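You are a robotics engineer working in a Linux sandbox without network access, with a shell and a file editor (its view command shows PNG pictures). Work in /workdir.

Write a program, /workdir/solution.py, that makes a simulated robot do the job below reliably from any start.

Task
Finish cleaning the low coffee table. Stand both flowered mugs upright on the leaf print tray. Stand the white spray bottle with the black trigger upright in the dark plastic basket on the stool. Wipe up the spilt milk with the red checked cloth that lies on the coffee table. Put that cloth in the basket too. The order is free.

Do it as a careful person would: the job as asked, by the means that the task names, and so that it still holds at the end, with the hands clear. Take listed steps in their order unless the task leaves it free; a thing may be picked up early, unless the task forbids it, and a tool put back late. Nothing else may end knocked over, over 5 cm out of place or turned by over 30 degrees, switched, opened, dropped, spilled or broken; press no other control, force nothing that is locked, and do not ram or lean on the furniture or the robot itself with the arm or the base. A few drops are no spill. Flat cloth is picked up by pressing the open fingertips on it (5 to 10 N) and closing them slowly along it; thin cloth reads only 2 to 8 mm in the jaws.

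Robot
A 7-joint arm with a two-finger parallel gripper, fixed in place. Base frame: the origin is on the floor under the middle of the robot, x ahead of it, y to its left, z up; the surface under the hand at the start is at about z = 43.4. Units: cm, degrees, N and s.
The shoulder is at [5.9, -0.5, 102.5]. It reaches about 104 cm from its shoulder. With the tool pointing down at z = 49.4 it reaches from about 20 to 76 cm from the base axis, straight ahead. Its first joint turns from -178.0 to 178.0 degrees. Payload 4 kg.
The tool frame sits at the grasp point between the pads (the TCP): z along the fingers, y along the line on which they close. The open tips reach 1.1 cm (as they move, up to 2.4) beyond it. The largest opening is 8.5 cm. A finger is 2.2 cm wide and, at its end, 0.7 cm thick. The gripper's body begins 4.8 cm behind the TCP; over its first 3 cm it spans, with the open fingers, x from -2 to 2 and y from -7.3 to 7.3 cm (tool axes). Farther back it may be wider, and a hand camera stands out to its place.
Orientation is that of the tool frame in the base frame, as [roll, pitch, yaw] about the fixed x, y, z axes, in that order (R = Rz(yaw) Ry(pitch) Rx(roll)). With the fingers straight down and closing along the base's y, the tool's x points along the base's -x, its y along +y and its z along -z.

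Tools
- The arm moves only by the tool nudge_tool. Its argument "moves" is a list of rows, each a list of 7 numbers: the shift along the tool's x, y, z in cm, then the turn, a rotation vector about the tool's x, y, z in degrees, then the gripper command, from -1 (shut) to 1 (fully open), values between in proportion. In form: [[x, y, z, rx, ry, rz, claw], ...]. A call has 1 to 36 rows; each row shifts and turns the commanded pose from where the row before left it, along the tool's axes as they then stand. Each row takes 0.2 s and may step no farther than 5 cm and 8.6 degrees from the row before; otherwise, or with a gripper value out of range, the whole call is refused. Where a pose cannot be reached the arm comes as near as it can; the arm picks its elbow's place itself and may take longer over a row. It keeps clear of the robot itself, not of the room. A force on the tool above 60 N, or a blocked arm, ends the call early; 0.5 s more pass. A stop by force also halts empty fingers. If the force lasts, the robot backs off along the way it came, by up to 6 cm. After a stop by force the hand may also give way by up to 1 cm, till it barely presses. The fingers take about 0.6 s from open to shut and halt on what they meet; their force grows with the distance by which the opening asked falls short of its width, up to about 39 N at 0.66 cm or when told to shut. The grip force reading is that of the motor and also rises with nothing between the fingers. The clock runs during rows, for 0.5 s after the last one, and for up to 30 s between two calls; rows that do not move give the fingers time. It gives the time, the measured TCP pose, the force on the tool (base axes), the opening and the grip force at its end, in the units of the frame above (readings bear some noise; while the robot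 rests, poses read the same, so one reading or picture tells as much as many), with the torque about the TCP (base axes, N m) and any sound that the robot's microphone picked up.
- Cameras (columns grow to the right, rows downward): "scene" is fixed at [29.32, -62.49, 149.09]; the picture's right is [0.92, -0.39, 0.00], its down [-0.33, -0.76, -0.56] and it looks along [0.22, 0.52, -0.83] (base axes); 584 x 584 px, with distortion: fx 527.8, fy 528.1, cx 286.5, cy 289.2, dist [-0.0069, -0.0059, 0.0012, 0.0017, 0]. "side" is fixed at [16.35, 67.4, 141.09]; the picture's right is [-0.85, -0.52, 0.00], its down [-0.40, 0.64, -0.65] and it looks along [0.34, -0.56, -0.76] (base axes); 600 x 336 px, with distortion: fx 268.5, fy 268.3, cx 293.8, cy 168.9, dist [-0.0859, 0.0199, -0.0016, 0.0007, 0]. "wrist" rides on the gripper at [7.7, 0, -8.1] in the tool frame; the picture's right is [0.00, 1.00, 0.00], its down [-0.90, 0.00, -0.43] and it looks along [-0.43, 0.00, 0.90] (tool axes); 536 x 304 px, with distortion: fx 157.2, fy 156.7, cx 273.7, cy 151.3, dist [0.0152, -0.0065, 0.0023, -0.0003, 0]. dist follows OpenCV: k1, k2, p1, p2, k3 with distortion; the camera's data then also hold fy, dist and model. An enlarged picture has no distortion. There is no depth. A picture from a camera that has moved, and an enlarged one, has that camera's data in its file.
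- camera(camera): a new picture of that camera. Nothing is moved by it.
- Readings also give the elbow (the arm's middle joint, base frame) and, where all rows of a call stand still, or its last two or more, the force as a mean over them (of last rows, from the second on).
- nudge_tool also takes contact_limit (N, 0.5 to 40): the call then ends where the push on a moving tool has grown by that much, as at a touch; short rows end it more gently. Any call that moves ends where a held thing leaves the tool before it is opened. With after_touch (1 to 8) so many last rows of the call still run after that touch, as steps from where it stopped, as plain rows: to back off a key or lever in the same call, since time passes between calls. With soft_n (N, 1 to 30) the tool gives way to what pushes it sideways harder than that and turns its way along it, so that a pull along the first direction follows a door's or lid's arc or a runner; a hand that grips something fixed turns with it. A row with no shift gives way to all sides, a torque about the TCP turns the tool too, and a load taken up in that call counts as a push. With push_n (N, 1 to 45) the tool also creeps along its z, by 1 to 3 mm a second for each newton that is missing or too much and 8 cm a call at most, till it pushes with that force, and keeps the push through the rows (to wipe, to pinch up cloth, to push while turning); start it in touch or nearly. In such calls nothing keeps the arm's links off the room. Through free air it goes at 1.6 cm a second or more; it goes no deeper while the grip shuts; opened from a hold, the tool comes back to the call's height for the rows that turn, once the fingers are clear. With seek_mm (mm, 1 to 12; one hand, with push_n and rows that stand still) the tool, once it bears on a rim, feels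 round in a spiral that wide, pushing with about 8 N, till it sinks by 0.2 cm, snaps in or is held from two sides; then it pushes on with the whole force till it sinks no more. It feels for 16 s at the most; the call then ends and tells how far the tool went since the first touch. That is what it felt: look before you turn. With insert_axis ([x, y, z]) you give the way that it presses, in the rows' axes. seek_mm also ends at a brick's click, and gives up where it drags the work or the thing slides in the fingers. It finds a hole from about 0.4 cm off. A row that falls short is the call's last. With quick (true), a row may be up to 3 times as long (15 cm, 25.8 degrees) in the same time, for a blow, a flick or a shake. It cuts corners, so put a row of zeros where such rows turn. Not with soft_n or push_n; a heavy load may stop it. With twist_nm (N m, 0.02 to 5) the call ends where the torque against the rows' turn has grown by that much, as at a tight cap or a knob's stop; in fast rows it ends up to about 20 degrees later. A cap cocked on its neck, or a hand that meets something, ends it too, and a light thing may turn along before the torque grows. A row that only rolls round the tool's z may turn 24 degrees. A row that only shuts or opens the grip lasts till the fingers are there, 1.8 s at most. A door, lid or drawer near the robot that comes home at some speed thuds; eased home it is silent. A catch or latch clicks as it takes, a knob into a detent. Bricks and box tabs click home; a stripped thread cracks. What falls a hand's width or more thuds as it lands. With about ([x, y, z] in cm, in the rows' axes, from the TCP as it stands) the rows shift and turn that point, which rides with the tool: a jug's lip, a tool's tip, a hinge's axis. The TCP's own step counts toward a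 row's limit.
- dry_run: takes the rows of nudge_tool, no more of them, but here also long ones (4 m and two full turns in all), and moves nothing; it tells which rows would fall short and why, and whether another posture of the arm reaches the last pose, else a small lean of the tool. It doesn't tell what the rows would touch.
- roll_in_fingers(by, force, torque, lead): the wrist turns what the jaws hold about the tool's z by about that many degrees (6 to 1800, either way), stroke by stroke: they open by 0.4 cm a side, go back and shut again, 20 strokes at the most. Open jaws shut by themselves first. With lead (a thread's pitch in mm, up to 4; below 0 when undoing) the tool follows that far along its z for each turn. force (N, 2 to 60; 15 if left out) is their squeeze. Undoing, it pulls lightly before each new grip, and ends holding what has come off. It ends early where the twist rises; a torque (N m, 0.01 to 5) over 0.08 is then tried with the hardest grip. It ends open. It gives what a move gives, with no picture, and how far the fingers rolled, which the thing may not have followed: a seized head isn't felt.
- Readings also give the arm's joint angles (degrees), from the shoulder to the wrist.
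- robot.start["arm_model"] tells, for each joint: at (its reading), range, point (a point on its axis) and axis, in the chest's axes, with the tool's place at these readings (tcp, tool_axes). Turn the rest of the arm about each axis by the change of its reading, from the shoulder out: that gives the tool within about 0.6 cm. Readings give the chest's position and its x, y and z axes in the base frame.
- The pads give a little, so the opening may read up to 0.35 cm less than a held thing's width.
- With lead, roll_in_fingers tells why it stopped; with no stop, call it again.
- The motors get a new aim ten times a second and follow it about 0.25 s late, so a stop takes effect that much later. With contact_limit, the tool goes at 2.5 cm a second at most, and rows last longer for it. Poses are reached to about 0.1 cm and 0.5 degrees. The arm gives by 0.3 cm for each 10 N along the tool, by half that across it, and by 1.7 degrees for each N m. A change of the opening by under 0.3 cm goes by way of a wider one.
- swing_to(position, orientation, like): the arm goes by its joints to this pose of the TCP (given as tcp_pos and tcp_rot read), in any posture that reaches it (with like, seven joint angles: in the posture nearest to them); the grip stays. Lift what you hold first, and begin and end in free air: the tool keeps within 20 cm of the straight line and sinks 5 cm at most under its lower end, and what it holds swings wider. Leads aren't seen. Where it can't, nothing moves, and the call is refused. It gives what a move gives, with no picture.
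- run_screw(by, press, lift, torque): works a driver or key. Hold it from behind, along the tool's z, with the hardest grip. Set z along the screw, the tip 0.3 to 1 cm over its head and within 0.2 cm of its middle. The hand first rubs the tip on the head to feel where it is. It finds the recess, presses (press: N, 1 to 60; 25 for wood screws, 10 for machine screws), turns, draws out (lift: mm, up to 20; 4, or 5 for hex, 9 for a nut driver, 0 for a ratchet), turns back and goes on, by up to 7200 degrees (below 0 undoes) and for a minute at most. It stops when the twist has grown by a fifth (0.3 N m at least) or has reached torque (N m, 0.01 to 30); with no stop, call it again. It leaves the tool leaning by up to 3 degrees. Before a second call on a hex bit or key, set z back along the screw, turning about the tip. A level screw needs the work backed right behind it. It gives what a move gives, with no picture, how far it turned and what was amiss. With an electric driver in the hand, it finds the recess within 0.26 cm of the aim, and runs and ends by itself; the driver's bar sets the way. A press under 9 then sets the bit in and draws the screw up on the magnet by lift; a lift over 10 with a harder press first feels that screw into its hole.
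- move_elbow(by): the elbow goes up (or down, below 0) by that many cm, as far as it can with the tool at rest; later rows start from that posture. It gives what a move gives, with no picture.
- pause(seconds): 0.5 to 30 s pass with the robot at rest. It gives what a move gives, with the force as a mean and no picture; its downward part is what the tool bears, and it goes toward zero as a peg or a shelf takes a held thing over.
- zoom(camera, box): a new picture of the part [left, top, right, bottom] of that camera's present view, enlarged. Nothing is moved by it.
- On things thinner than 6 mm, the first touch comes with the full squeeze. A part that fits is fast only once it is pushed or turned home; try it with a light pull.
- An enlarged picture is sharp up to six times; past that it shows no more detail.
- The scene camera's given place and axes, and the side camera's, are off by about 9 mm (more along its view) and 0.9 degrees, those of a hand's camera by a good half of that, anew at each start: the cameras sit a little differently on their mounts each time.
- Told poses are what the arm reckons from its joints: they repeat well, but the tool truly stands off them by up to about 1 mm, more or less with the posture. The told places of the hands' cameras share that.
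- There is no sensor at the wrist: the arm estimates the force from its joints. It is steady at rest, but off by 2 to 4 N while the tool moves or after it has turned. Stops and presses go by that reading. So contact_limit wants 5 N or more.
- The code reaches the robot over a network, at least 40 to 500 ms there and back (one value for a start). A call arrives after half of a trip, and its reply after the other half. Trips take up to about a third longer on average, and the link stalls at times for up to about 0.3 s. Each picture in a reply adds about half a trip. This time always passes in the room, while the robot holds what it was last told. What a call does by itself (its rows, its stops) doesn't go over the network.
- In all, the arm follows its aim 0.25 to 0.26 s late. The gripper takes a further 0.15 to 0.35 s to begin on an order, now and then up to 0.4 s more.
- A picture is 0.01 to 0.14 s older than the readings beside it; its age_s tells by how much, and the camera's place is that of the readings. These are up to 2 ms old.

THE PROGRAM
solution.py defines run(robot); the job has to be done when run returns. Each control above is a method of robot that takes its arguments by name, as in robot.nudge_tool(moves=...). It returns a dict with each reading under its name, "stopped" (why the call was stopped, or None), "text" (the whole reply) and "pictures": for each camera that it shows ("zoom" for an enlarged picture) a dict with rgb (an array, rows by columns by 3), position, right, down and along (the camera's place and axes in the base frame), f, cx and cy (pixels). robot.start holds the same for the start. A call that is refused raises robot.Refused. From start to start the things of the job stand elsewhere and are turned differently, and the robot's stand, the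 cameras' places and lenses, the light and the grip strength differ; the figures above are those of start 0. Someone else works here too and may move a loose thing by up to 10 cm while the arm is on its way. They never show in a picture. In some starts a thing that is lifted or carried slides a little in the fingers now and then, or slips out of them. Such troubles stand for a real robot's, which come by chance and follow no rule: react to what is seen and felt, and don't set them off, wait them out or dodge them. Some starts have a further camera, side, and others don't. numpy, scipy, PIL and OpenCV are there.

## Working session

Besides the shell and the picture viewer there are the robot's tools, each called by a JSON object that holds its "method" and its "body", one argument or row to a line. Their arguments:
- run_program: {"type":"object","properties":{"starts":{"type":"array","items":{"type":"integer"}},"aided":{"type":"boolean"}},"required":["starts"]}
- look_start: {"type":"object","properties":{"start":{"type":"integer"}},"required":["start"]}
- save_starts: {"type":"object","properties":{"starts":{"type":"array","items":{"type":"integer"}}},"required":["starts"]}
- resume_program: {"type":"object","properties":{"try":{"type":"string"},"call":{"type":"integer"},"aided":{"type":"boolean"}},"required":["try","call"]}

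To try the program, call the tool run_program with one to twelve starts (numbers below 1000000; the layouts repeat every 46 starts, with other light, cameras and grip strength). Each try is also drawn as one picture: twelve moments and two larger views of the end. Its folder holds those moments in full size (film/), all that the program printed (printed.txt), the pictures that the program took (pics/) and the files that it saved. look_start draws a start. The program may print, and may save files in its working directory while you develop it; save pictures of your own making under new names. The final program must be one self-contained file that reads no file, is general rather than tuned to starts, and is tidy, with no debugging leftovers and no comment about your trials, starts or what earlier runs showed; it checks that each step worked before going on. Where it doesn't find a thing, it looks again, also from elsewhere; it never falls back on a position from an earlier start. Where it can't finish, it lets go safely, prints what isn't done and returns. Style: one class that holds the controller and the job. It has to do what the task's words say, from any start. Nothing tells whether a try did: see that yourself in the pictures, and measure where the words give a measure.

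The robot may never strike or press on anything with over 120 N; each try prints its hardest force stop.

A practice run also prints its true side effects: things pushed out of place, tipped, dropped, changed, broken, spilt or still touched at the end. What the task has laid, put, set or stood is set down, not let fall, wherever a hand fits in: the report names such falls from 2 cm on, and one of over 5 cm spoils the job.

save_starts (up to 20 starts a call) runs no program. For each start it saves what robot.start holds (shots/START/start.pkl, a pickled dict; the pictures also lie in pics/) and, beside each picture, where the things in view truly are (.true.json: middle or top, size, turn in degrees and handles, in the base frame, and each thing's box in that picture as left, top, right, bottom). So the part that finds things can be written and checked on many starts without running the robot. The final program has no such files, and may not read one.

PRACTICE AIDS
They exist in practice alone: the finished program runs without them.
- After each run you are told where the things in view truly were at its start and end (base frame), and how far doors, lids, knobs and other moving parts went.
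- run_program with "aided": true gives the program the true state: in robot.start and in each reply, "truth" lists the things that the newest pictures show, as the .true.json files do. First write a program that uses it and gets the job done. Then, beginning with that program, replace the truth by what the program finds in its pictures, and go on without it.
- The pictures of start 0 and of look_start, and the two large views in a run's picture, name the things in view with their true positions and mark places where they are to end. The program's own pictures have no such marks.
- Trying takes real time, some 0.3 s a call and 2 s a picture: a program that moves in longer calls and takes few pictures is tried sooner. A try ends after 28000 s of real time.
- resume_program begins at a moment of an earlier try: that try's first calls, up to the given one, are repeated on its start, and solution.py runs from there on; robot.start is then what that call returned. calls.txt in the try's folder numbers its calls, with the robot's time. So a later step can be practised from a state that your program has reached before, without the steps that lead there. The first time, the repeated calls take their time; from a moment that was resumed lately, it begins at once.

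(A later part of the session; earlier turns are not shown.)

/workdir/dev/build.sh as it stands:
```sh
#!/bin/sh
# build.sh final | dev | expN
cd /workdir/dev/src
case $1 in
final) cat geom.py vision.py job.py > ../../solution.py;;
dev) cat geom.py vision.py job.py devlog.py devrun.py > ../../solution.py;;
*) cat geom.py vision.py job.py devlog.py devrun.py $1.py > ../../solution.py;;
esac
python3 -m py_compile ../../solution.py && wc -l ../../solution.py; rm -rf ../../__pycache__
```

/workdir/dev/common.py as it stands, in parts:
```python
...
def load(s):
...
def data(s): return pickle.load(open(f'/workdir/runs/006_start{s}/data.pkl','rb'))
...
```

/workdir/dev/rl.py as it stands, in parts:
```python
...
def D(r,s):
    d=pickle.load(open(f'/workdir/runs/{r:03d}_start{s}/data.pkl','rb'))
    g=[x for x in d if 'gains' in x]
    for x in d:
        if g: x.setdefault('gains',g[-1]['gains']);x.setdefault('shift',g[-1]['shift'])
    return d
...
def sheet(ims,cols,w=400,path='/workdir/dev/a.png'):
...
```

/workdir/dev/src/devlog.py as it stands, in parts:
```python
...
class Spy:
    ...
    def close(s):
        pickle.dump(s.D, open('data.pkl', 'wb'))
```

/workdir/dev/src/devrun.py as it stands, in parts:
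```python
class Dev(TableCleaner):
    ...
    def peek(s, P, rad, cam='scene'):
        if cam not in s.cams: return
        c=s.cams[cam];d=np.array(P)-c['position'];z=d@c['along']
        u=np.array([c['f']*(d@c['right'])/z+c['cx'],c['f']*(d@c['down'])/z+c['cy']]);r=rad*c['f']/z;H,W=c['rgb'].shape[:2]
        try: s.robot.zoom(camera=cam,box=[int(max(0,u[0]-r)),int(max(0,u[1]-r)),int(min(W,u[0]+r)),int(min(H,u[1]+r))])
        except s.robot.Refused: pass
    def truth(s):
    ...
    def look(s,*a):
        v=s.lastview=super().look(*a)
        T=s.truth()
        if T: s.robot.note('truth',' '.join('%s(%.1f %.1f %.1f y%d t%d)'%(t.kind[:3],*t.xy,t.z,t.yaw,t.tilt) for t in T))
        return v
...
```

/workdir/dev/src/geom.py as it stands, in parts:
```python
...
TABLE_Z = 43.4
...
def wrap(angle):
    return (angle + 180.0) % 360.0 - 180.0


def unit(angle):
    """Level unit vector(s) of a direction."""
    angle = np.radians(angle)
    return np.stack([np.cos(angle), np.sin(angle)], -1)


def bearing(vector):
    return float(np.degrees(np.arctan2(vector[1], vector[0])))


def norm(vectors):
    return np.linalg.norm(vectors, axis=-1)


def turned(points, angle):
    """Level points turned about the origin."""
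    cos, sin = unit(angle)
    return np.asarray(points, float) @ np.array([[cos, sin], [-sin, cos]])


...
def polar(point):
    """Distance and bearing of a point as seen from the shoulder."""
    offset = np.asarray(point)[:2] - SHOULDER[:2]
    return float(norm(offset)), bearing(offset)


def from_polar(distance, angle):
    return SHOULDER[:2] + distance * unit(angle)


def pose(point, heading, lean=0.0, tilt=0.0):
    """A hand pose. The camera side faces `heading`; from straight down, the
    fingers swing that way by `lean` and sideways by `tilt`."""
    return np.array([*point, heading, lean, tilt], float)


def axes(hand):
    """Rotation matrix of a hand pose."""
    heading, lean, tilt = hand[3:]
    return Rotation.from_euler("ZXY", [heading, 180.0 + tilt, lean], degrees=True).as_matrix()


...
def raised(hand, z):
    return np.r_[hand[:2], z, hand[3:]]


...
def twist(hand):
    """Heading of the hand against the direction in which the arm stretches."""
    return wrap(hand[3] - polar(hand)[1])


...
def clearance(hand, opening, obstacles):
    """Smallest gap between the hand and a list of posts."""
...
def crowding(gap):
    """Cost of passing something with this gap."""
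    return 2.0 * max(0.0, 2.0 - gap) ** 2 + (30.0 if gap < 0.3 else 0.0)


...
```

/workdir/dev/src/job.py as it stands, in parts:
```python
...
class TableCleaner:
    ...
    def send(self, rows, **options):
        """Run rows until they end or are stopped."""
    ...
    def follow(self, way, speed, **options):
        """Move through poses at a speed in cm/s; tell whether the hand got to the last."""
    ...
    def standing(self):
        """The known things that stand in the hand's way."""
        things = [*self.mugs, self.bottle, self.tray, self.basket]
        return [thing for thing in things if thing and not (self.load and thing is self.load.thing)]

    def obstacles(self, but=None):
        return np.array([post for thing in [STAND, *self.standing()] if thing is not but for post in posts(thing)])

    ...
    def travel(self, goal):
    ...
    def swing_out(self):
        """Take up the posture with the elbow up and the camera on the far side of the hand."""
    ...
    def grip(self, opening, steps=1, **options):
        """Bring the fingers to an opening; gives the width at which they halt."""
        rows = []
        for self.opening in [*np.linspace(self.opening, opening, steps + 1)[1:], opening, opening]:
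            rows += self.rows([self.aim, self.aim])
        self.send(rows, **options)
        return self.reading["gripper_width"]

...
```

```bash
cd /workdir/dev && cat > src/xb.py <<'E'

KEYS={(29.32, -62.49, 149.09): 0, (130.4, -64.01, 162.54): 46, (2.86, -78.28, 119.27): 92, (-4.71, -92.66, 145.93): 3, (8.72, -151.46, 139.02): 49, (52.18, -119.36, 124.01): 95, (100.53, -74.38, 120.72): 20, (20.37, 67.67, 140.57): 66, (7.06, -65.35, 127.52): 112, (135.76, 40.52, 120.2): 23, (38.68, -53.09, 146.42): 69, (19.97, 65.1, 145.37): 115, (10.94, 43.73, 137.11): 24, (63.66, -52.9, 138.63): 70, (41.49, -55.87, 133.06): 116}
class Base(Dev):
    def begin(s):
        s.no=KEYS.get(tuple(np.round(s.cams['scene']['position'],2).tolist()),0);s.var=s.no//46
        J=s.robot.start['truth'];s.robot.D[-1]['truth']=J;T=s.truth()
        cl=[t for t in J if t['name']=='checked cloth'][0];oc=np.array(cl['own_corners'])[:,:2];s.c0=np.array(cl['centre'][:2])
        u=oc[0]+oc[1]-oc[2]-oc[3];u/=norm(u);s.u=u;s.v=turned(u,90)
        s.mugs=sorted([t for t in T if t.kind=='mug'],key=lambda m:norm(m.xy-s.c0));s.m=s.mugs[0]
        s.bottle=next((t for t in T if t.kind=='bottle'),None)
        for t in s.standing(): t.z=TABLE_Z
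        s.swing_out()
    def swing(s,h,like):
        s.reading=s.robot.swing_to(position=h[:3].tolist(),like=like,orientation=Rotation.from_matrix(axes(h)).as_euler('xyz',degrees=True).tolist());s.aim=h
    def cl(s,cam='scene'):
        o=s.robot.camera(camera=cam);c=[t for t in o['truth'] if t['name']=='checked cloth'];return c[0] if c else None
    def views(s,P,r=12): s.peek(P,r);s.peek(P,r,'side')
def run(robot):
    spy=Spy(robot)
    try: Exp(spy).work()
    finally: spy.close()
E
cat > src/exp11.py <<'E'
class Exp(Base):
    def roll_to(s,js,step=20):
        j=s.reading['joint angles'][6];rows=[]
        for t in js:
            n=max(1,int(np.ceil(abs(t-j)/step)));rows+=[[0,0,0,0,0,float(j-t)/n,-1]]*n;j=t
        s.send(rows)
    def work(s):
        s.begin();m=s.m;obs=s.obstacles(but=m);L=[0,60,45][s.var];O=[]
        hs=[pose([*m.xy,49.1],m.yaw-r,L) for r in(-50,-30,0,30,50,130,230)+((150,180,210) if L<50 else ())]
        h=min(hs,key=lambda h:(abs(twist(h))>142)*99+crowding(clearance(h,8.5,obs))+(-10 if L else 10)*unit(h[3])@s.v)
        s.travel(raised(h,58));s.follow([h],6);s.grip(6.9,3);s.grip(0)
        s.follow([raised(h,84)],12);a=polar(h)[1]
        for M in ([90,115,135,155] if L==0 else [90,180-L,180-L]):
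            wz=78 if M<140 else 102
            s.swing(pose([*from_polar(56+31*np.sin(np.radians(M)),a),wz-31*np.cos(np.radians(M))],a,M),[a,80,0,65,0,30-M,0])
            for js in ([[170,-170,0],[170,-170,0]] if L==0 else [[172,120,172,120,172],[-172,-120,-172,-120,-172]]):
                s.roll_to(js);c=s.cl();s.views(s.aim[:3]-[0,0,3]);s.look()
                O.append((M,round(c['top_z']-s.aim[2],1) if c else None))
                if c and c['top_z']<s.aim[2]-20: print(s.no,'FREE',O);return
            s.roll_to([0])
        print(s.no,round(wrap(h[3]-bearing(s.v))),s.reading['gripper_width'],O)
E
sed -i 's/devrun.py \$1.py/devrun.py xb.py $1.py/' build.sh; sh build.sh exp11
```

```text
1329 ../../solution.py
```

{"method": "run_program", "body": {
  "starts": [0,3,20,23,24,46,49,66,69,70],
  "aided": true
}}

```text
start 0: the program crashed; ended at 92 s after 33 calls; force stops 0; side effects: mug tipped; mug is still touched; cloth was laid on the spill, not wiped over it; picture: runs/022_start0/film.png
truly, at the start (base frame, cm): flowered mug middle [43.1, 44.7, 47.7], turned -122.0 degrees; leaf print tray top [67.6, 40.9, 43.7], turned 75.0 degrees; flowered mug middle [59.5, 10.6, 47.7], turned -82.0 degrees; spray bottle middle [77.0, -1.7, 52.0], turned -90.0 degrees; plastic basket top [61.4, -43.3, 45.3], turned 81.0 degrees; checked cloth middle [57.4, -4.4, 43.7], its own corners [[44.9, 9.5, 43.5], [43.6, -16.2, 43.5], [69.6, -17.7, 43.5], [69.0, 8.3, 43.5]], 98% lying open; plastic basket middle [61.4, -43.3, 50.7], turned 81.0 degrees; black spray nozzle middle [77.0, 4.2, 64.0], turned to 90.0 degrees (shut 0.0, open 90.0); spray head middle [77.0, -0.9, 54.6], turned -90.0 degrees; black spray trigger middle [77.0, 3.1,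 60.6], turned to -0.0 degrees (shut 0.0, open 22.0)
truly, at the end (base frame, cm): flowered mug middle [43.1, 44.7, 47.7], turned -122.0 degrees; leaf print tray top [67.6, 40.9, 43.7], turned 75.0 degrees; flowered mug middle [90.1, 18.2, 89.6], turned -58.0 degrees; spray bottle middle [77.0, -1.7, 52.0], turned -90.0 degrees; plastic basket top [61.4, -43.3, 45.3], turned 81.0 degrees; checked cloth middle [92.7, 14.9, 74.0], its own corners [[96.3, 19.0, 72.4], [96.1, 15.3, 59.2], [89.7, 18.0, 62.9], [95.8, 17.6, 81.5]], 12% lying open; plastic basket middle [61.4, -43.3, 50.7], turned 81.0 degrees; black spray nozzle middle [77.0, 4.2, 64.0], turned to 90.0 degrees (shut 0.0, open 90.0); black spray trigger middle [77.0, 3.1, 60.6], turned to -0.0 degrees (shut 0.0, open 22.0); spray head middle [77.0, -0.9, 54.6], turned -90.0 degrees
truly, parts that move: black spray nozzle turns from 0 (shut) to 90 (open) degrees: 90 at the start, 90 to 90 on the way, 90 at the end; black spray trigger turns from 0 (shut) to 22 (open) degrees: -0 at the start, -0 to -0 on the way, -0 at the end
solution.py:1307: UserWarning: Gimbal lock detected. Setting third angle to zero since it is not possible to uniquely determine all angles.
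  try: Exp(spy).work()
Traceback (most recent call last):
  File "solution.py", line 1307, in run
    try: Exp(spy).work()
         ~~~~~~~~~~~~~^^
  File "solution.py", line 1323, in work
    s.swing(pose([*from_polar(56+31*np.sin(np.radians(M)),a),wz-31*np.cos(np.radians(M))],a,M),[a,80,0,65,0,30-M,0])
    ~~~~~~~^^^^^^^^^^^^^^^^^^^^^^^^^^^^^^^^^^^^^^^^^^^^^^^^^^^^^^^^^^^^^^^^^^^^^^^^^^^^^^^^^^^^^^^^^^^^^^^^^^^^^^^^^
  File "solution.py", line 1301, in swing
    s.reading=s.robot.swing_to(position=h[:3].tolist(),like=like,orientation=Rotation.from_matrix(axes(h)).as_euler('xyz',degrees=True).tolist());s.aim=h
              ~~~~~~~~~~~~~~~~^^^^^^^^^^^^^^^^^^^^^^^^^^^^^^^^^^^^^^^^^^^^^^^^^^^^^^^^^^^^^^^^^^^^^^^^^^^^^^^^^^^^^^^^^^^^^^^^^^^^^^^^^^^^^^^^^^^
  File "solution.py", line 1207, in call
    try: o = getattr(s._r, name)(**kw)
             ~~~~~~~~~~~~~~~~~~~^^^^^^
Refused: it found no way there; nothing moved

start 3: the program ran to its end; ended at 60 s after 25 calls; force stops 0; side effects: mug tipped; cloth on the floor; mug is still touched; cloth was laid on the spill, not wiped over it; picture: runs/022_start3/film.png
truly, at the start (base frame, cm): flowered mug middle [55.1, 11.0, 47.7], turned 150.0 degrees; leaf print tray top [81.2, -18.0, 43.7], turned 128.0 degrees; flowered mug middle [40.5, -31.9, 47.7], turned -42.0 degrees; spray bottle middle [50.4, -51.4, 52.0], turned -135.0 degrees; plastic basket top [7.0, -70.1, 45.3], turned 42.0 degrees; checked cloth middle [30.1, -43.5, 43.6], its own corners [[30.9, -24.7, 43.5], [11.7, -42.3, 43.5], [29.7, -61.5, 43.5], [48.1, -43.3, 43.5]], 100% lying open; plastic basket middle [7.0, -70.1, 50.7], turned 42.0 degrees; black spray nozzle middle [54.6, -47.2, 64.0], turned to 90.0 degrees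 (shut 0.0, open 90.0); black spray trigger middle [53.8, -48.0, 60.6], turned to -0.0 degrees (shut 0.0, open 22.0)
truly, at the end (base frame, cm): flowered mug middle [55.1, 11.0, 47.7], turned 150.0 degrees; leaf print tray top [81.2, -18.0, 43.7], turned 128.0 degrees; flowered mug middle [67.2, -58.6, 92.7], turned -153.0 degrees; spray bottle middle [50.4, -51.4, 52.0], turned -135.0 degrees; plastic basket top [7.0, -70.1, 45.3], turned 42.0 degrees; checked cloth middle [78.3, -53.1, 1.0], its own corners [[85.2, -53.7, 0.1], [78.6, -62.3, 1.6], [82.0, -67.2, 0.1], [68.0, -46.0, 0.2]], 39% lying open; plastic basket middle [7.0, -70.1, 50.7], turned 42.0 degrees; black spray nozzle middle [54.6, -47.2, 64.0], turned to 90.0 degrees (shut 0.0, open 90.0); spray head middle [51.0, -50.9, 54.6], turned -135.0 degrees; black spray trigger middle [53.8, -48.0, 60.6], turned to -0.0 degrees (shut 0.0, open 22.0)
truly, parts that move: black spray nozzle turns from 0 (shut) to 90 (open) degrees: 90 at the start, 90 to 90 on the way, 90 at the end; black spray trigger turns from 0 (shut) to 22 (open) degrees: -0 at the start, -0 to -0 on the way, -0 at the end
solution.py:1307: UserWarning: Gimbal lock detected. Setting third angle to zero since it is not possible to uniquely determine all angles.
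  try: Exp(spy).work()
3 FREE [(90, np.float64(-1.7)), (90, np.float64(-1.5)), (115, np.float64(-86.7))]

start 20: the program crashed; ended at 76 s after 34 calls; force stops 0; side effects: mug tipped; mug is still touched; cloth was laid on the spill, not wiped over it; picture: runs/022_start20/film.png
truly, at the start (base frame, cm): flowered mug middle [56.2, 55.4, 47.7], turned -133.0 degrees; leaf print tray top [74.0, 31.5, 43.7], turned -90.0 degrees; flowered mug middle [49.9, 10.9, 47.7], turned 31.0 degrees; spray bottle middle [77.0, 1.5, 52.0], turned -90.0 degrees; plastic basket top [57.8, -41.6, 45.3], turned -178.0 degrees; checked cloth middle [57.0, -4.9, 43.5], its own corners [[43.9, 8.7, 43.8], [43.3, -17.3, 43.5], [69.5, -18.1, 43.5], [69.9, 8.0, 43.5]], 100% lying open; plastic basket middle [57.8, -41.6, 50.7], turned -178.0 degrees
truly, at the end (base frame, cm): flowered mug middle [56.2, 55.4, 47.7], turned -133.0 degrees; leaf print tray top [74.0, 31.5, 43.7], turned -90.0 degrees; flowered mug middle [88.3, 19.0, 93.5], turned -136.0 degrees; spray bottle middle [77.0, 1.5, 52.0], turned -90.0 degrees; plastic basket top [57.8, -41.6, 45.3], turned -178.0 degrees; checked cloth middle [91.6, 16.2, 77.2], its own corners [[92.5, 22.8, 90.3], [91.2, 18.3, 67.4], [89.5, 20.0, 61.5], [97.8, 14.2, 75.4]], 13% lying open; plastic basket middle [57.8, -41.6, 50.7], turned -178.0 degrees; black spray nozzle middle [77.0, 7.4, 64.0], turned to 90.0 degrees (shut 0.0, open 90.0); black spray trigger middle [77.0, 6.3, 60.6], turned to -0.0 degrees (shut 0.0, open 22.0); spray head middle [77.0, 2.3, 54.6], turned -90.0 degrees
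truly, parts that move: black spray trigger turns from 0 (shut) to 22 (open) degrees: -0 at the start, -0 to -0 on the way, -0 at the end; black spray nozzle turns from 0 (shut) to 90 (open) degrees: 90 at the start, 90 to 90 on the way, 90 at the end
solution.py:1307: UserWarning: Gimbal lock detected. Setting third angle to zero since it is not possible to uniquely determine all angles.
  try: Exp(spy).work()
Traceback (most recent call last):
  File "solution.py", line 1307, in run
    try: Exp(spy).work()
         ~~~~~~~~~~~~~^^
  File "solution.py", line 1323, in work
    s.swing(pose([*from_polar(56+31*np.sin(np.radians(M)),a),wz-31*np.cos(np.radians(M))],a,M),[a,80,0,65,0,30-M,0])
    ~~~~~~~^^^^^^^^^^^^^^^^^^^^^^^^^^^^^^^^^^^^^^^^^^^^^^^^^^^^^^^^^^^^^^^^^^^^^^^^^^^^^^^^^^^^^^^^^^^^^^^^^^^^^^^^^
  File "solution.py", line 1301, in swing
    s.reading=s.robot.swing_to(position=h[:3].tolist(),like=like,orientation=Rotation.from_matrix(axes(h)).as_euler('xyz',degrees=True).tolist());s.aim=h
              ~~~~~~~~~~~~~~~~^^^^^^^^^^^^^^^^^^^^^^^^^^^^^^^^^^^^^^^^^^^^^^^^^^^^^^^^^^^^^^^^^^^^^^^^^^^^^^^^^^^^^^^^^^^^^^^^^^^^^^^^^^^^^^^^^^^
  File "solution.py", line 1207, in call
    try: o = getattr(s._r, name)(**kw)
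             ~~~~~~~~~~~~~~~~~~~^^^^^^
Refused: it found no way there; nothing moved

start 23: the program crashed; ended at 80 s after 35 calls; force stops 0; side effects: spray tipped; mug tipped; mug is still touched; spray was dropped, not set down; cloth was laid on the spill, not wiped over it; picture: runs/022_start23/film.png
truly, at the start (base frame, cm): flowered mug middle [51.1, 46.0, 47.7], turned -130.0 degrees; leaf print tray top [71.1, 46.7, 43.7], turned -89.0 degrees; flowered mug middle [48.5, 25.0, 47.7], turned -72.0 degrees; spray bottle middle [76.3, 5.0, 52.0], turned -90.0 degrees; plastic basket top [66.8, -25.7, 45.3], turned 155.0 degrees; checked cloth middle [62.2, 10.5, 44.5], its own corners [[48.6, 23.2, 46.2], [48.7, 0.3, 43.5], [74.3, -2.4, 43.5], [74.0, 21.8, 43.5]], 87% lying open; plastic basket middle [66.8, -25.7, 50.7], turned 155.0 degrees; black spray nozzle middle [76.3, 10.9, 64.0], turned to 90.0 degrees (shut 0.0, open 90.0); spray head middle [76.3, 5.8, 54.6], turned -90.0 degrees; black spray trigger middle [76.3, 9.8, 60.6], turned to -0.0 degrees (shut 0.0, open 22.0)
truly, at the end (base frame, cm): flowered mug middle [51.1, 46.0, 47.7], turned -130.0 degrees; leaf print tray top [82.4, 54.4, 43.7], turned -42.0 degrees; flowered mug middle [79.1, 44.8, 90.8], turned -44.0 degrees; spray bottle middle [80.9, 37.0, 55.6], turned 129.0 degrees; plastic basket top [66.8, -25.7, 45.3], turned 155.0 degrees; checked cloth middle [82.7, 39.8, 69.9], its own corners [[79.0, 40.7, 90.0], [83.3, 42.0, 66.1], [83.0, 42.0, 52.8], [81.0, 44.0, 64.6]], 9% lying open; plastic basket middle [66.8, -25.7, 50.7], turned 155.0 degrees; black spray nozzle middle [76.5, 31.7, 67.1], turned to 90.0 degrees (shut 0.0, open 90.0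); spray head middle [79.7, 36.2, 57.8], turned 129.0 degrees; black spray trigger middle [78.0, 32.8, 64.0], turned to -0.0 degrees (shut 0.0, open 22.0)
truly, parts that move: black spray nozzle turns from 0 (shut) to 90 (open) degrees: 90 at the start, 90 to 90 on the way, 90 at the end; black spray trigger turns from 0 (shut) to 22 (open) degrees: -0 at the start, -0 to -0 on the way, -0 at the end
solution.py:1307: UserWarning: Gimbal lock detected. Setting third angle to zero since it is not possible to uniquely determine all angles.
  try: Exp(spy).work()
Traceback (most recent call last):
  File "solution.py", line 1307, in run
    try: Exp(spy).work()
         ~~~~~~~~~~~~~^^
  File "solution.py", line 1323, in work
    s.swing(pose([*from_polar(56+31*np.sin(np.radians(M)),a),wz-31*np.cos(np.radians(M))],a,M),[a,80,0,65,0,30-M,0])
    ~~~~~~~^^^^^^^^^^^^^^^^^^^^^^^^^^^^^^^^^^^^^^^^^^^^^^^^^^^^^^^^^^^^^^^^^^^^^^^^^^^^^^^^^^^^^^^^^^^^^^^^^^^^^^^^^
  File "solution.py", line 1301, in swing
    s.reading=s.robot.swing_to(position=h[:3].tolist(),like=like,orientation=Rotation.from_matrix(axes(h)).as_euler('xyz',degrees=True).tolist());s.aim=h
              ~~~~~~~~~~~~~~~~^^^^^^^^^^^^^^^^^^^^^^^^^^^^^^^^^^^^^^^^^^^^^^^^^^^^^^^^^^^^^^^^^^^^^^^^^^^^^^^^^^^^^^^^^^^^^^^^^^^^^^^^^^^^^^^^^^^
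  File "solution.py", line 1207, in call
    try: o = getattr(s._r, name)(**kw)
             ~~~~~~~~~~~~~~~~~~~^^^^^^
Refused: it found no way there; nothing moved

start 24: the program crashed; ended at 74 s after 33 calls; force stops 0; side effects: mug tipped; mug is still touched; cloth was laid on the spill, not wiped over it; picture: runs/022_start24/film.png
truly, at the start (base frame, cm): flowered mug middle [58.1, 41.7, 47.7], turned 123.0 degrees; leaf print tray top [78.4, 37.4, 43.7], turned -83.0 degrees; flowered mug middle [49.9, 25.4, 47.7], turned -160.0 degrees; spray bottle middle [84.9, 5.0, 52.0], turned -90.0 degrees; plastic basket top [70.0, -22.7, 45.3], turned 3.0 degrees; checked cloth middle [62.0, 10.1, 43.6], its own corners [[48.8, 23.5, 44.9], [48.2, -2.1, 43.5], [74.4, -2.8, 43.5], [74.4, 22.5, 45.8]], 100% lying open; plastic basket middle [70.0, -22.7, 50.7], turned 3.0 degrees; black spray nozzle middle [84.9, 10.9, 64.0], turned to 90.0 degrees (shut 0.0, open 90.0); spray head middle [84.9, 5.8, 54.6], turned -90.0 degrees; black spray trigger middle [84.9, 9.8, 60.6], turned to -0.0 degrees (shut 0.0, open 22.0)
truly, at the end (base frame, cm): flowered mug middle [58.1, 41.7, 47.7], turned 123.0 degrees; leaf print tray top [78.4, 37.4, 43.7], turned -83.0 degrees; flowered mug middle [80.8, 42.8, 89.7], turned 56.0 degrees; spray bottle middle [84.9, 5.0, 52.0], turned -90.0 degrees; plastic basket top [70.0, -22.7, 45.3], turned 3.0 degrees; checked cloth middle [79.4, 37.4, 71.3], its own corners [[80.0, 40.5, 86.8], [79.3, 41.3, 65.0], [75.8, 38.0, 55.7], [81.0, 44.9, 68.3]], 8% lying open; plastic basket middle [70.0, -22.7, 50.7], turned 3.0 degrees; black spray nozzle middle [84.9, 10.9, 64.0], turned to 90.0 degrees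 (shut 0.0, open 90.0); black spray trigger middle [84.9, 9.8, 60.6], turned to -0.0 degrees (shut 0.0, open 22.0)
truly, parts that move: black spray nozzle turns from 0 (shut) to 90 (open) degrees: 90 at the start, 90 to 90 on the way, 90 at the end; black spray trigger turns from 0 (shut) to 22 (open) degrees: -0 at the start, -0 to -0 on the way, -0 at the end
solution.py:1307: UserWarning: Gimbal lock detected. Setting third angle to zero since it is not possible to uniquely determine all angles.
  try: Exp(spy).work()
Traceback (most recent call last):
  File "solution.py", line 1307, in run
    try: Exp(spy).work()
         ~~~~~~~~~~~~~^^
  File "solution.py", line 1323, in work
    s.swing(pose([*from_polar(56+31*np.sin(np.radians(M)),a),wz-31*np.cos(np.radians(M))],a,M),[a,80,0,65,0,30-M,0])
    ~~~~~~~^^^^^^^^^^^^^^^^^^^^^^^^^^^^^^^^^^^^^^^^^^^^^^^^^^^^^^^^^^^^^^^^^^^^^^^^^^^^^^^^^^^^^^^^^^^^^^^^^^^^^^^^^
  File "solution.py", line 1301, in swing
    s.reading=s.robot.swing_to(position=h[:3].tolist(),like=like,orientation=Rotation.from_matrix(axes(h)).as_euler('xyz',degrees=True).tolist());s.aim=h
              ~~~~~~~~~~~~~~~~^^^^^^^^^^^^^^^^^^^^^^^^^^^^^^^^^^^^^^^^^^^^^^^^^^^^^^^^^^^^^^^^^^^^^^^^^^^^^^^^^^^^^^^^^^^^^^^^^^^^^^^^^^^^^^^^^^^
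  File "solution.py", line 1207, in call
    try: o = getattr(s._r, name)(**kw)
             ~~~~~~~~~~~~~~~~~~~^^^^^^
Refused: it found no way there; nothing moved

start 46: the program ran to its end; ended at 96 s after 45 calls; force stops 0; side effects: mug tipped; mug is still touched; cloth was laid on the spill, not wiped over it; picture: runs/022_start46/film.png
truly, at the start (base frame, cm): flowered mug middle [43.1, 44.7, 47.7], turned -122.0 degrees; leaf print tray top [67.6, 40.9, 43.7], turned 75.0 degrees; flowered mug middle [59.5, 10.6, 47.7], turned -82.0 degrees; spray bottle middle [77.0, -1.7, 52.0], turned -90.0 degrees; plastic basket top [61.4, -43.3, 45.3], turned 81.0 degrees; checked cloth middle [57.4, -4.4, 43.7], its own corners [[44.9, 9.5, 43.5], [43.6, -16.2, 43.5], [69.6, -17.7, 43.5], [69.0, 8.3, 43.5]], 98% lying open; plastic basket middle [61.4, -43.3, 50.7], turned 81.0 degrees; black spray nozzle middle [77.0, 4.2, 64.0], turned to 90.0 degrees (shut 0.0, open 90.0); spray head middle [77.0, -0.9, 54.6], turned -90.0 degrees; black spray trigger middle [77.0, 3.1, 60.6], turned to -0.0 degrees (shut 0.0, open 22.0)
truly, at the end (base frame, cm): flowered mug middle [43.1, 44.7, 47.7], turned -122.0 degrees; leaf print tray top [67.6, 40.9, 43.7], turned 75.0 degrees; flowered mug middle [88.7, 19.8, 94.3], turned -9.0 degrees; spray bottle middle [77.0, -1.7, 52.0], turned -90.0 degrees; plastic basket top [61.4, -43.3, 45.3], turned 81.0 degrees; checked cloth middle [92.8, 21.1, 83.8], its own corners [[91.2, 17.9, 82.0], [91.4, 19.6, 68.8], [92.4, 19.2, 72.2], [90.5, 26.0, 90.0]], 15% lying open; plastic basket middle [61.4, -43.3, 50.7], turned 81.0 degrees; black spray nozzle middle [77.0, 4.2, 64.0], turned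 to 90.0 degrees (shut 0.0, open 90.0); black spray trigger middle [77.0, 3.1, 60.6], turned to -0.0 degrees (shut 0.0, open 22.0); spray head middle [77.0, -0.9, 54.6], turned -90.0 degrees
truly, parts that move: black spray nozzle turns from 0 (shut) to 90 (open) degrees: 90 at the start, 90 to 90 on the way, 90 at the end; black spray trigger turns from 0 (shut) to 22 (open) degrees: -0 at the start, -0 to -0 on the way, -0 at the end
solution.py:1307: UserWarning: Gimbal lock detected. Setting third angle to zero since it is not possible to uniquely determine all angles.
  try: Exp(spy).work()
46 11 7.07 [(90, np.float64(2.4)), (90, np.float64(1.4)), (120, np.float64(5.1)), (120, np.float64(5.0)), (120, np.float64(5.2)), (120, np.float64(4.9))]

start 49: the program ran to its end; ended at 99 s after 43 calls; force stops 0; side effects: mug tipped; mug is still touched; cloth was laid on the spill, not wiped over it; picture: runs/022_start49/film.png
truly, at the start (base frame, cm): flowered mug middle [55.1, 11.0, 47.7], turned 150.0 degrees; leaf print tray top [81.2, -17.9, 43.7], turned 128.0 degrees; flowered mug middle [40.5, -31.9, 47.7], turned -42.0 degrees; spray bottle middle [50.4, -51.4, 52.0], turned -135.0 degrees; plastic basket top [7.0, -70.1, 45.3], turned 42.0 degrees; checked cloth middle [30.1, -43.5, 43.6], its own corners [[30.9, -24.7, 43.5], [11.7, -42.3, 43.5], [29.7, -61.5, 43.5], [48.1, -43.3, 43.5]], 100% lying open; plastic basket middle [7.0, -70.1, 50.7], turned 42.0 degrees
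truly, at the end (base frame, cm): flowered mug middle [55.1, 11.0, 47.7], turned 150.0 degrees; leaf print tray top [81.2, -17.9, 43.7], turned 128.0 degrees; flowered mug middle [72.0, -55.0, 91.4], turned 84.0 degrees; spray bottle middle [53.3, -51.6, 52.0], turned 171.0 degrees; plastic basket top [7.0, -70.1, 45.3], turned 42.0 degrees; checked cloth middle [76.0, -53.9, 81.0], its own corners [[76.0, -55.7, 88.0], [75.9, -49.9, 70.1], [73.0, -53.2, 65.9], [74.9, -52.2, 81.3]], 9% lying open; plastic basket middle [7.0, -70.1, 50.7], turned 42.0 degrees; black spray nozzle middle [59.1, -52.5, 64.0], turned to 90.0 degrees (shut 0.0, open 90.0); spray head middle [54.0, -51.7, 54.6], turned 171.0 degrees; black spray trigger middle [58.0, -52.3, 60.6], turned to -0.0 degrees (shut 0.0, open 22.0)
truly, parts that move: black spray trigger turns from 0 (shut) to 22 (open) degrees: -0 at the start, -0 to -0 on the way, -0 at the end; black spray nozzle turns from 0 (shut) to 90 (open) degrees: 90 at the start, 90 to 90 on the way, 90 at the end
solution.py:1307: UserWarning: Gimbal lock detected. Setting third angle to zero since it is not possible to uniquely determine all angles.
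  try: Exp(spy).work()
49 -35 7.28 [(90, np.float64(5.3)), (90, np.float64(5.8)), (120, np.float64(7.1)), (120, np.float64(9.5)), (120, np.float64(7.3)), (120, np.float64(9.2))]

start 66: the program ran to its end; ended at 108 s after 43 calls; force stops 0; side effects: mug tipped; mug is still touched; cloth is still touched; cloth was laid on the spill, not wiped over it; picture: runs/022_start66/film.png
truly, at the start (base frame, cm): flowered mug middle [56.2, 55.4, 47.7], turned -133.0 degrees; leaf print tray top [74.0, 31.5, 43.7], turned -90.0 degrees; flowered mug middle [49.9, 10.9, 47.7], turned 31.0 degrees; spray bottle middle [77.0, 1.5, 52.0], turned -90.0 degrees; plastic basket top [57.8, -41.6, 45.3], turned -178.0 degrees; checked cloth middle [57.0, -4.9, 43.5], its own corners [[43.9, 8.7, 43.8], [43.3, -17.3, 43.5], [69.5, -18.0, 43.5], [69.9, 8.0, 43.5]], 100% lying open; plastic basket middle [57.8, -41.6, 50.7], turned -178.0 degrees
truly, at the end (base frame, cm): flowered mug middle [56.2, 55.4, 47.7], turned -133.0 degrees; leaf print tray top [74.0, 31.5, 43.7], turned -90.0 degrees; flowered mug middle [87.2, 21.1, 93.2], turned 125.0 degrees; spray bottle middle [77.0, 1.5, 52.0], turned -90.0 degrees; plastic basket top [57.8, -41.6, 45.3], turned -178.0 degrees; checked cloth middle [85.2, 24.9, 86.9], its own corners [[90.9, 16.7, 93.6], [80.1, 25.3, 81.7], [79.2, 25.1, 72.5], [89.6, 26.1, 80.7]], 15% lying open; plastic basket middle [57.8, -41.6, 50.7], turned -178.0 degrees; black spray nozzle middle [77.0, 7.4, 64.0], turned to 90.0 degrees (shut 0.0, open 90.0); spray head middle [77.0, 2.3, 54.6], turned -90.0 degrees; black spray trigger middle [77.0, 6.3, 60.6], turned to -0.0 degrees (shut 0.0, open 22.0)
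truly, parts that move: black spray trigger turns from 0 (shut) to 22 (open) degrees: -0 at the start, -0 to -0 on the way, -0 at the end; black spray nozzle turns from 0 (shut) to 90 (open) degrees: 90 at the start, 90 to 90 on the way, 90 at the end
solution.py:1307: UserWarning: Gimbal lock detected. Setting third angle to zero since it is not possible to uniquely determine all angles.
  try: Exp(spy).work()
66 -7 7.19 [(90, np.float64(1.8)), (90, np.float64(2.2)), (120, np.float64(4.6)), (120, np.float64(6.9)), (120, np.float64(3.9)), (120, np.float64(8.1))]

start 69: the program ran to its end; ended at 85 s after 43 calls; force stops 0; side effects: spray tipped; mug tipped; mug is still touched; cloth was laid on the spill, not wiped over it; picture: runs/022_start69/film.png
truly, at the start (base frame, cm): flowered mug middle [51.1, 46.0, 47.7], turned -130.0 degrees; leaf print tray top [71.1, 46.7, 43.7], turned -89.0 degrees; flowered mug middle [48.5, 25.0, 47.7], turned -72.0 degrees; spray bottle middle [76.3, 5.0, 52.0], turned -90.0 degrees; plastic basket top [66.8, -25.7, 45.3], turned 155.0 degrees; checked cloth middle [62.2, 10.5, 44.5], its own corners [[48.6, 23.2, 46.2], [48.7, 0.3, 43.5], [74.3, -2.4, 43.5], [74.0, 21.8, 43.5]], 87% lying open; plastic basket middle [66.8, -25.7, 50.7], turned 155.0 degrees; black spray nozzle middle [76.3, 10.9, 64.0], turned to 90.0 degrees (shut 0.0, open 90.0); spray head middle [76.3, 5.8, 54.6], turned -90.0 degrees; black spray trigger middle [76.3, 9.8, 60.6], turned to -0.0 degrees (shut 0.0, open 22.0)
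truly, at the end (base frame, cm): flowered mug middle [51.1, 46.0, 47.7], turned -130.0 degrees; leaf print tray top [85.9, 61.7, 43.7], turned -46.0 degrees; flowered mug middle [76.7, 46.6, 92.7], turned 31.0 degrees; spray bottle middle [82.2, 45.8, 61.9], turned -85.0 degrees; plastic basket top [66.8, -25.7, 45.3], turned 155.0 degrees; checked cloth middle [80.3, 47.0, 76.4], its own corners [[81.6, 50.2, 96.2], [84.3, 53.5, 73.8], [77.7, 40.7, 60.1], [85.4, 41.9, 72.1]], 11% lying open; plastic basket middle [66.8, -25.7, 50.7], turned 155.0 degrees; black spray nozzle middle [89.2, 49.6, 72.8], turned to 90.0 degrees (shut 0.0, open 90.0); black spray trigger middle [87.2, 49.1, 69.8], turned to -0.0 degrees (shut 0.0, open 22.0); spray head middle [83.8, 46.2, 64.1], turned -85.0 degrees
truly, parts that move: black spray nozzle turns from 0 (shut) to 90 (open) degrees: 90 at the start, 90 to 90 on the way, 90 at the end; black spray trigger turns from 0 (shut) to 22 (open) degrees: -0 at the start, -0 to -0 on the way, -0 at the end
solution.py:1307: UserWarning: Gimbal lock detected. Setting third angle to zero since it is not possible to uniquely determine all angles.
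  try: Exp(spy).work()
69 23 7.13 [(90, np.float64(0.6)), (90, np.float64(1.1)), (120, np.float64(4.1)), (120, np.float64(4.7)), (120, np.float64(7.2)), (120, np.float64(5.2))]

start 70: the program ran to its end; ended at 98 s after 43 calls; force stops 0; side effects: mug tipped; mug is still touched; cloth is still touched; cloth was laid on the spill, not wiped over it; picture: runs/022_start70/film.png
truly, at the start (base frame, cm): flowered mug middle [58.1, 41.7, 47.7], turned 123.0 degrees; leaf print tray top [78.4, 37.4, 43.7], turned -83.0 degrees; flowered mug middle [49.9, 25.4, 47.7], turned -160.0 degrees; spray bottle middle [84.9, 5.0, 52.0], turned -90.0 degrees; plastic basket top [70.0, -22.7, 45.3], turned 3.0 degrees; checked cloth middle [62.0, 10.1, 43.6], its own corners [[48.8, 23.5, 44.9], [48.2, -2.1, 43.5], [74.4, -2.8, 43.5], [74.4, 22.5, 45.8]], 100% lying open; plastic basket middle [70.0, -22.7, 50.7], turned 3.0 degrees
truly, at the end (base frame, cm): flowered mug middle [58.1, 41.7, 47.7], turned 123.0 degrees; leaf print tray top [78.4, 37.4, 43.7], turned -83.0 degrees; flowered mug middle [79.4, 41.7, 92.1], turned -32.0 degrees; spray bottle middle [84.9, 5.0, 52.0], turned -90.0 degrees; plastic basket top [70.0, -22.7, 45.3], turned 3.0 degrees; checked cloth middle [80.8, 35.5, 77.7], its own corners [[81.7, 40.7, 91.7], [79.9, 41.0, 70.1], [80.5, 28.8, 62.4], [87.8, 39.3, 73.7]], 10% lying open; plastic basket middle [70.0, -22.7, 50.7], turned 3.0 degrees; black spray nozzle middle [84.9, 10.9, 64.0], turned to 90.0 degrees (shut 0.0, open 90.0)
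truly, parts that move: black spray nozzle turns from 0 (shut) to 90 (open) degrees: 90 at the start, 90 to 90 on the way, 90 at the end; black spray trigger turns from 0 (shut) to 22 (open) degrees: -0 at the start, -0 to -0 on the way, -0 at the end
solution.py:1307: UserWarning: Gimbal lock detected. Setting third angle to zero since it is not possible to uniquely determine all angles.
  try: Exp(spy).work()
70 62 7.21 [(90, np.float64(2.0)), (90, np.float64(-2.0)), (120, np.float64(6.3)), (120, np.float64(-0.6)), (120, np.float64(5.7)), (120, np.float64(-0.7))]
```

```bash
cd /workdir/dev && cat > zz.py <<'E'
# zz.py RUN starts cam sel w cols [crop]
import sys
exec(open('rl.py').read())
r=int(sys.argv[1]);ims=[]
for s in map(int,sys.argv[2].split(',')):
    d=pickle.load(open(f'/workdir/runs/{r:03d}_start{s}/data.pkl','rb'))
    for cam in sys.argv[3].split(','):
        L=[x for x in d if x['cam']==cam and x['n'] and (cam=='wrist' or 'peek' in x['tag'])]
        for k in eval(sys.argv[4]):
            if not -len(L)<=k<len(L): ims.append(np.zeros((50,100,3)));continue
            im=L[k]['pic']['rgb']
            if len(sys.argv)>7 and cam=='wrist': im=eval('im['+sys.argv[7]+']')
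            w=int(sys.argv[5]);im=np.uint8(255*(im/255.)**.7);k_=w/max(im.shape[:2]);im=cv2.resize(im,None,fx=k_,fy=k_,interpolation=cv2.INTER_AREA if k_<1 else cv2.INTER_CUBIC)
            im=np.pad(im,((0,0),(0,w-im.shape[1]),(0,0)));cv2.putText(im,f"{s}:{L[k]['n']}",(3,14),0,.5,(255,255,0),1);ims.append(im)
sheet(ims,int(sys.argv[6]),int(sys.argv[5]))
E
python3 zz.py 22 3,20,24,0,23 scene "range(6)" 300 6
```

```text
(no output)
```

View /workdir/dev/a.png

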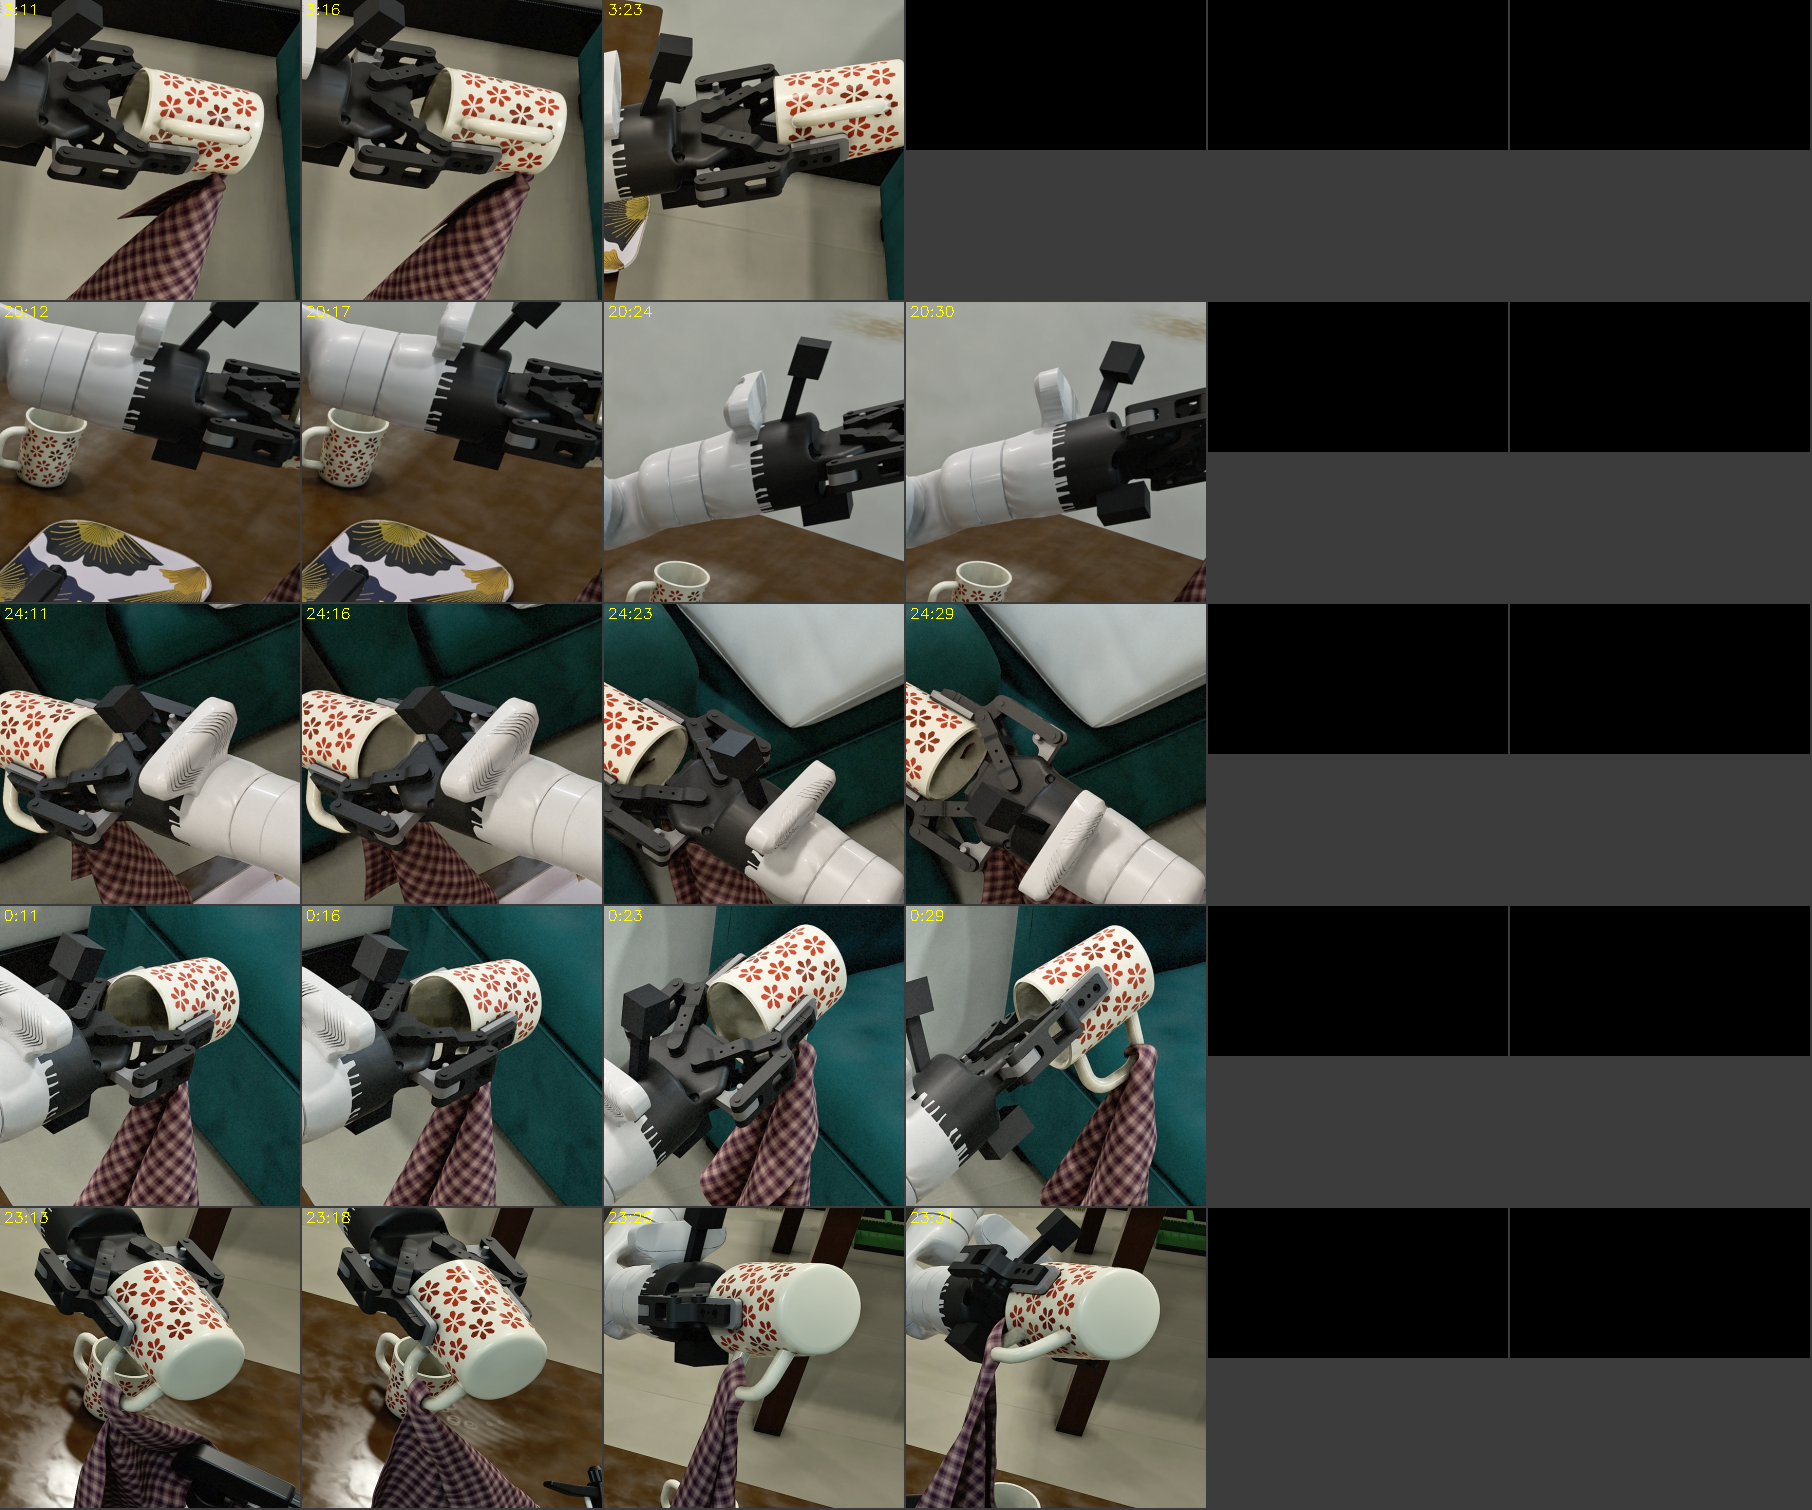

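```bash
cd /workdir/dev
python3 zz.py 22 46,69 scene,side "[0,2,3,5]" 450 4
```

```text
(no output)
```

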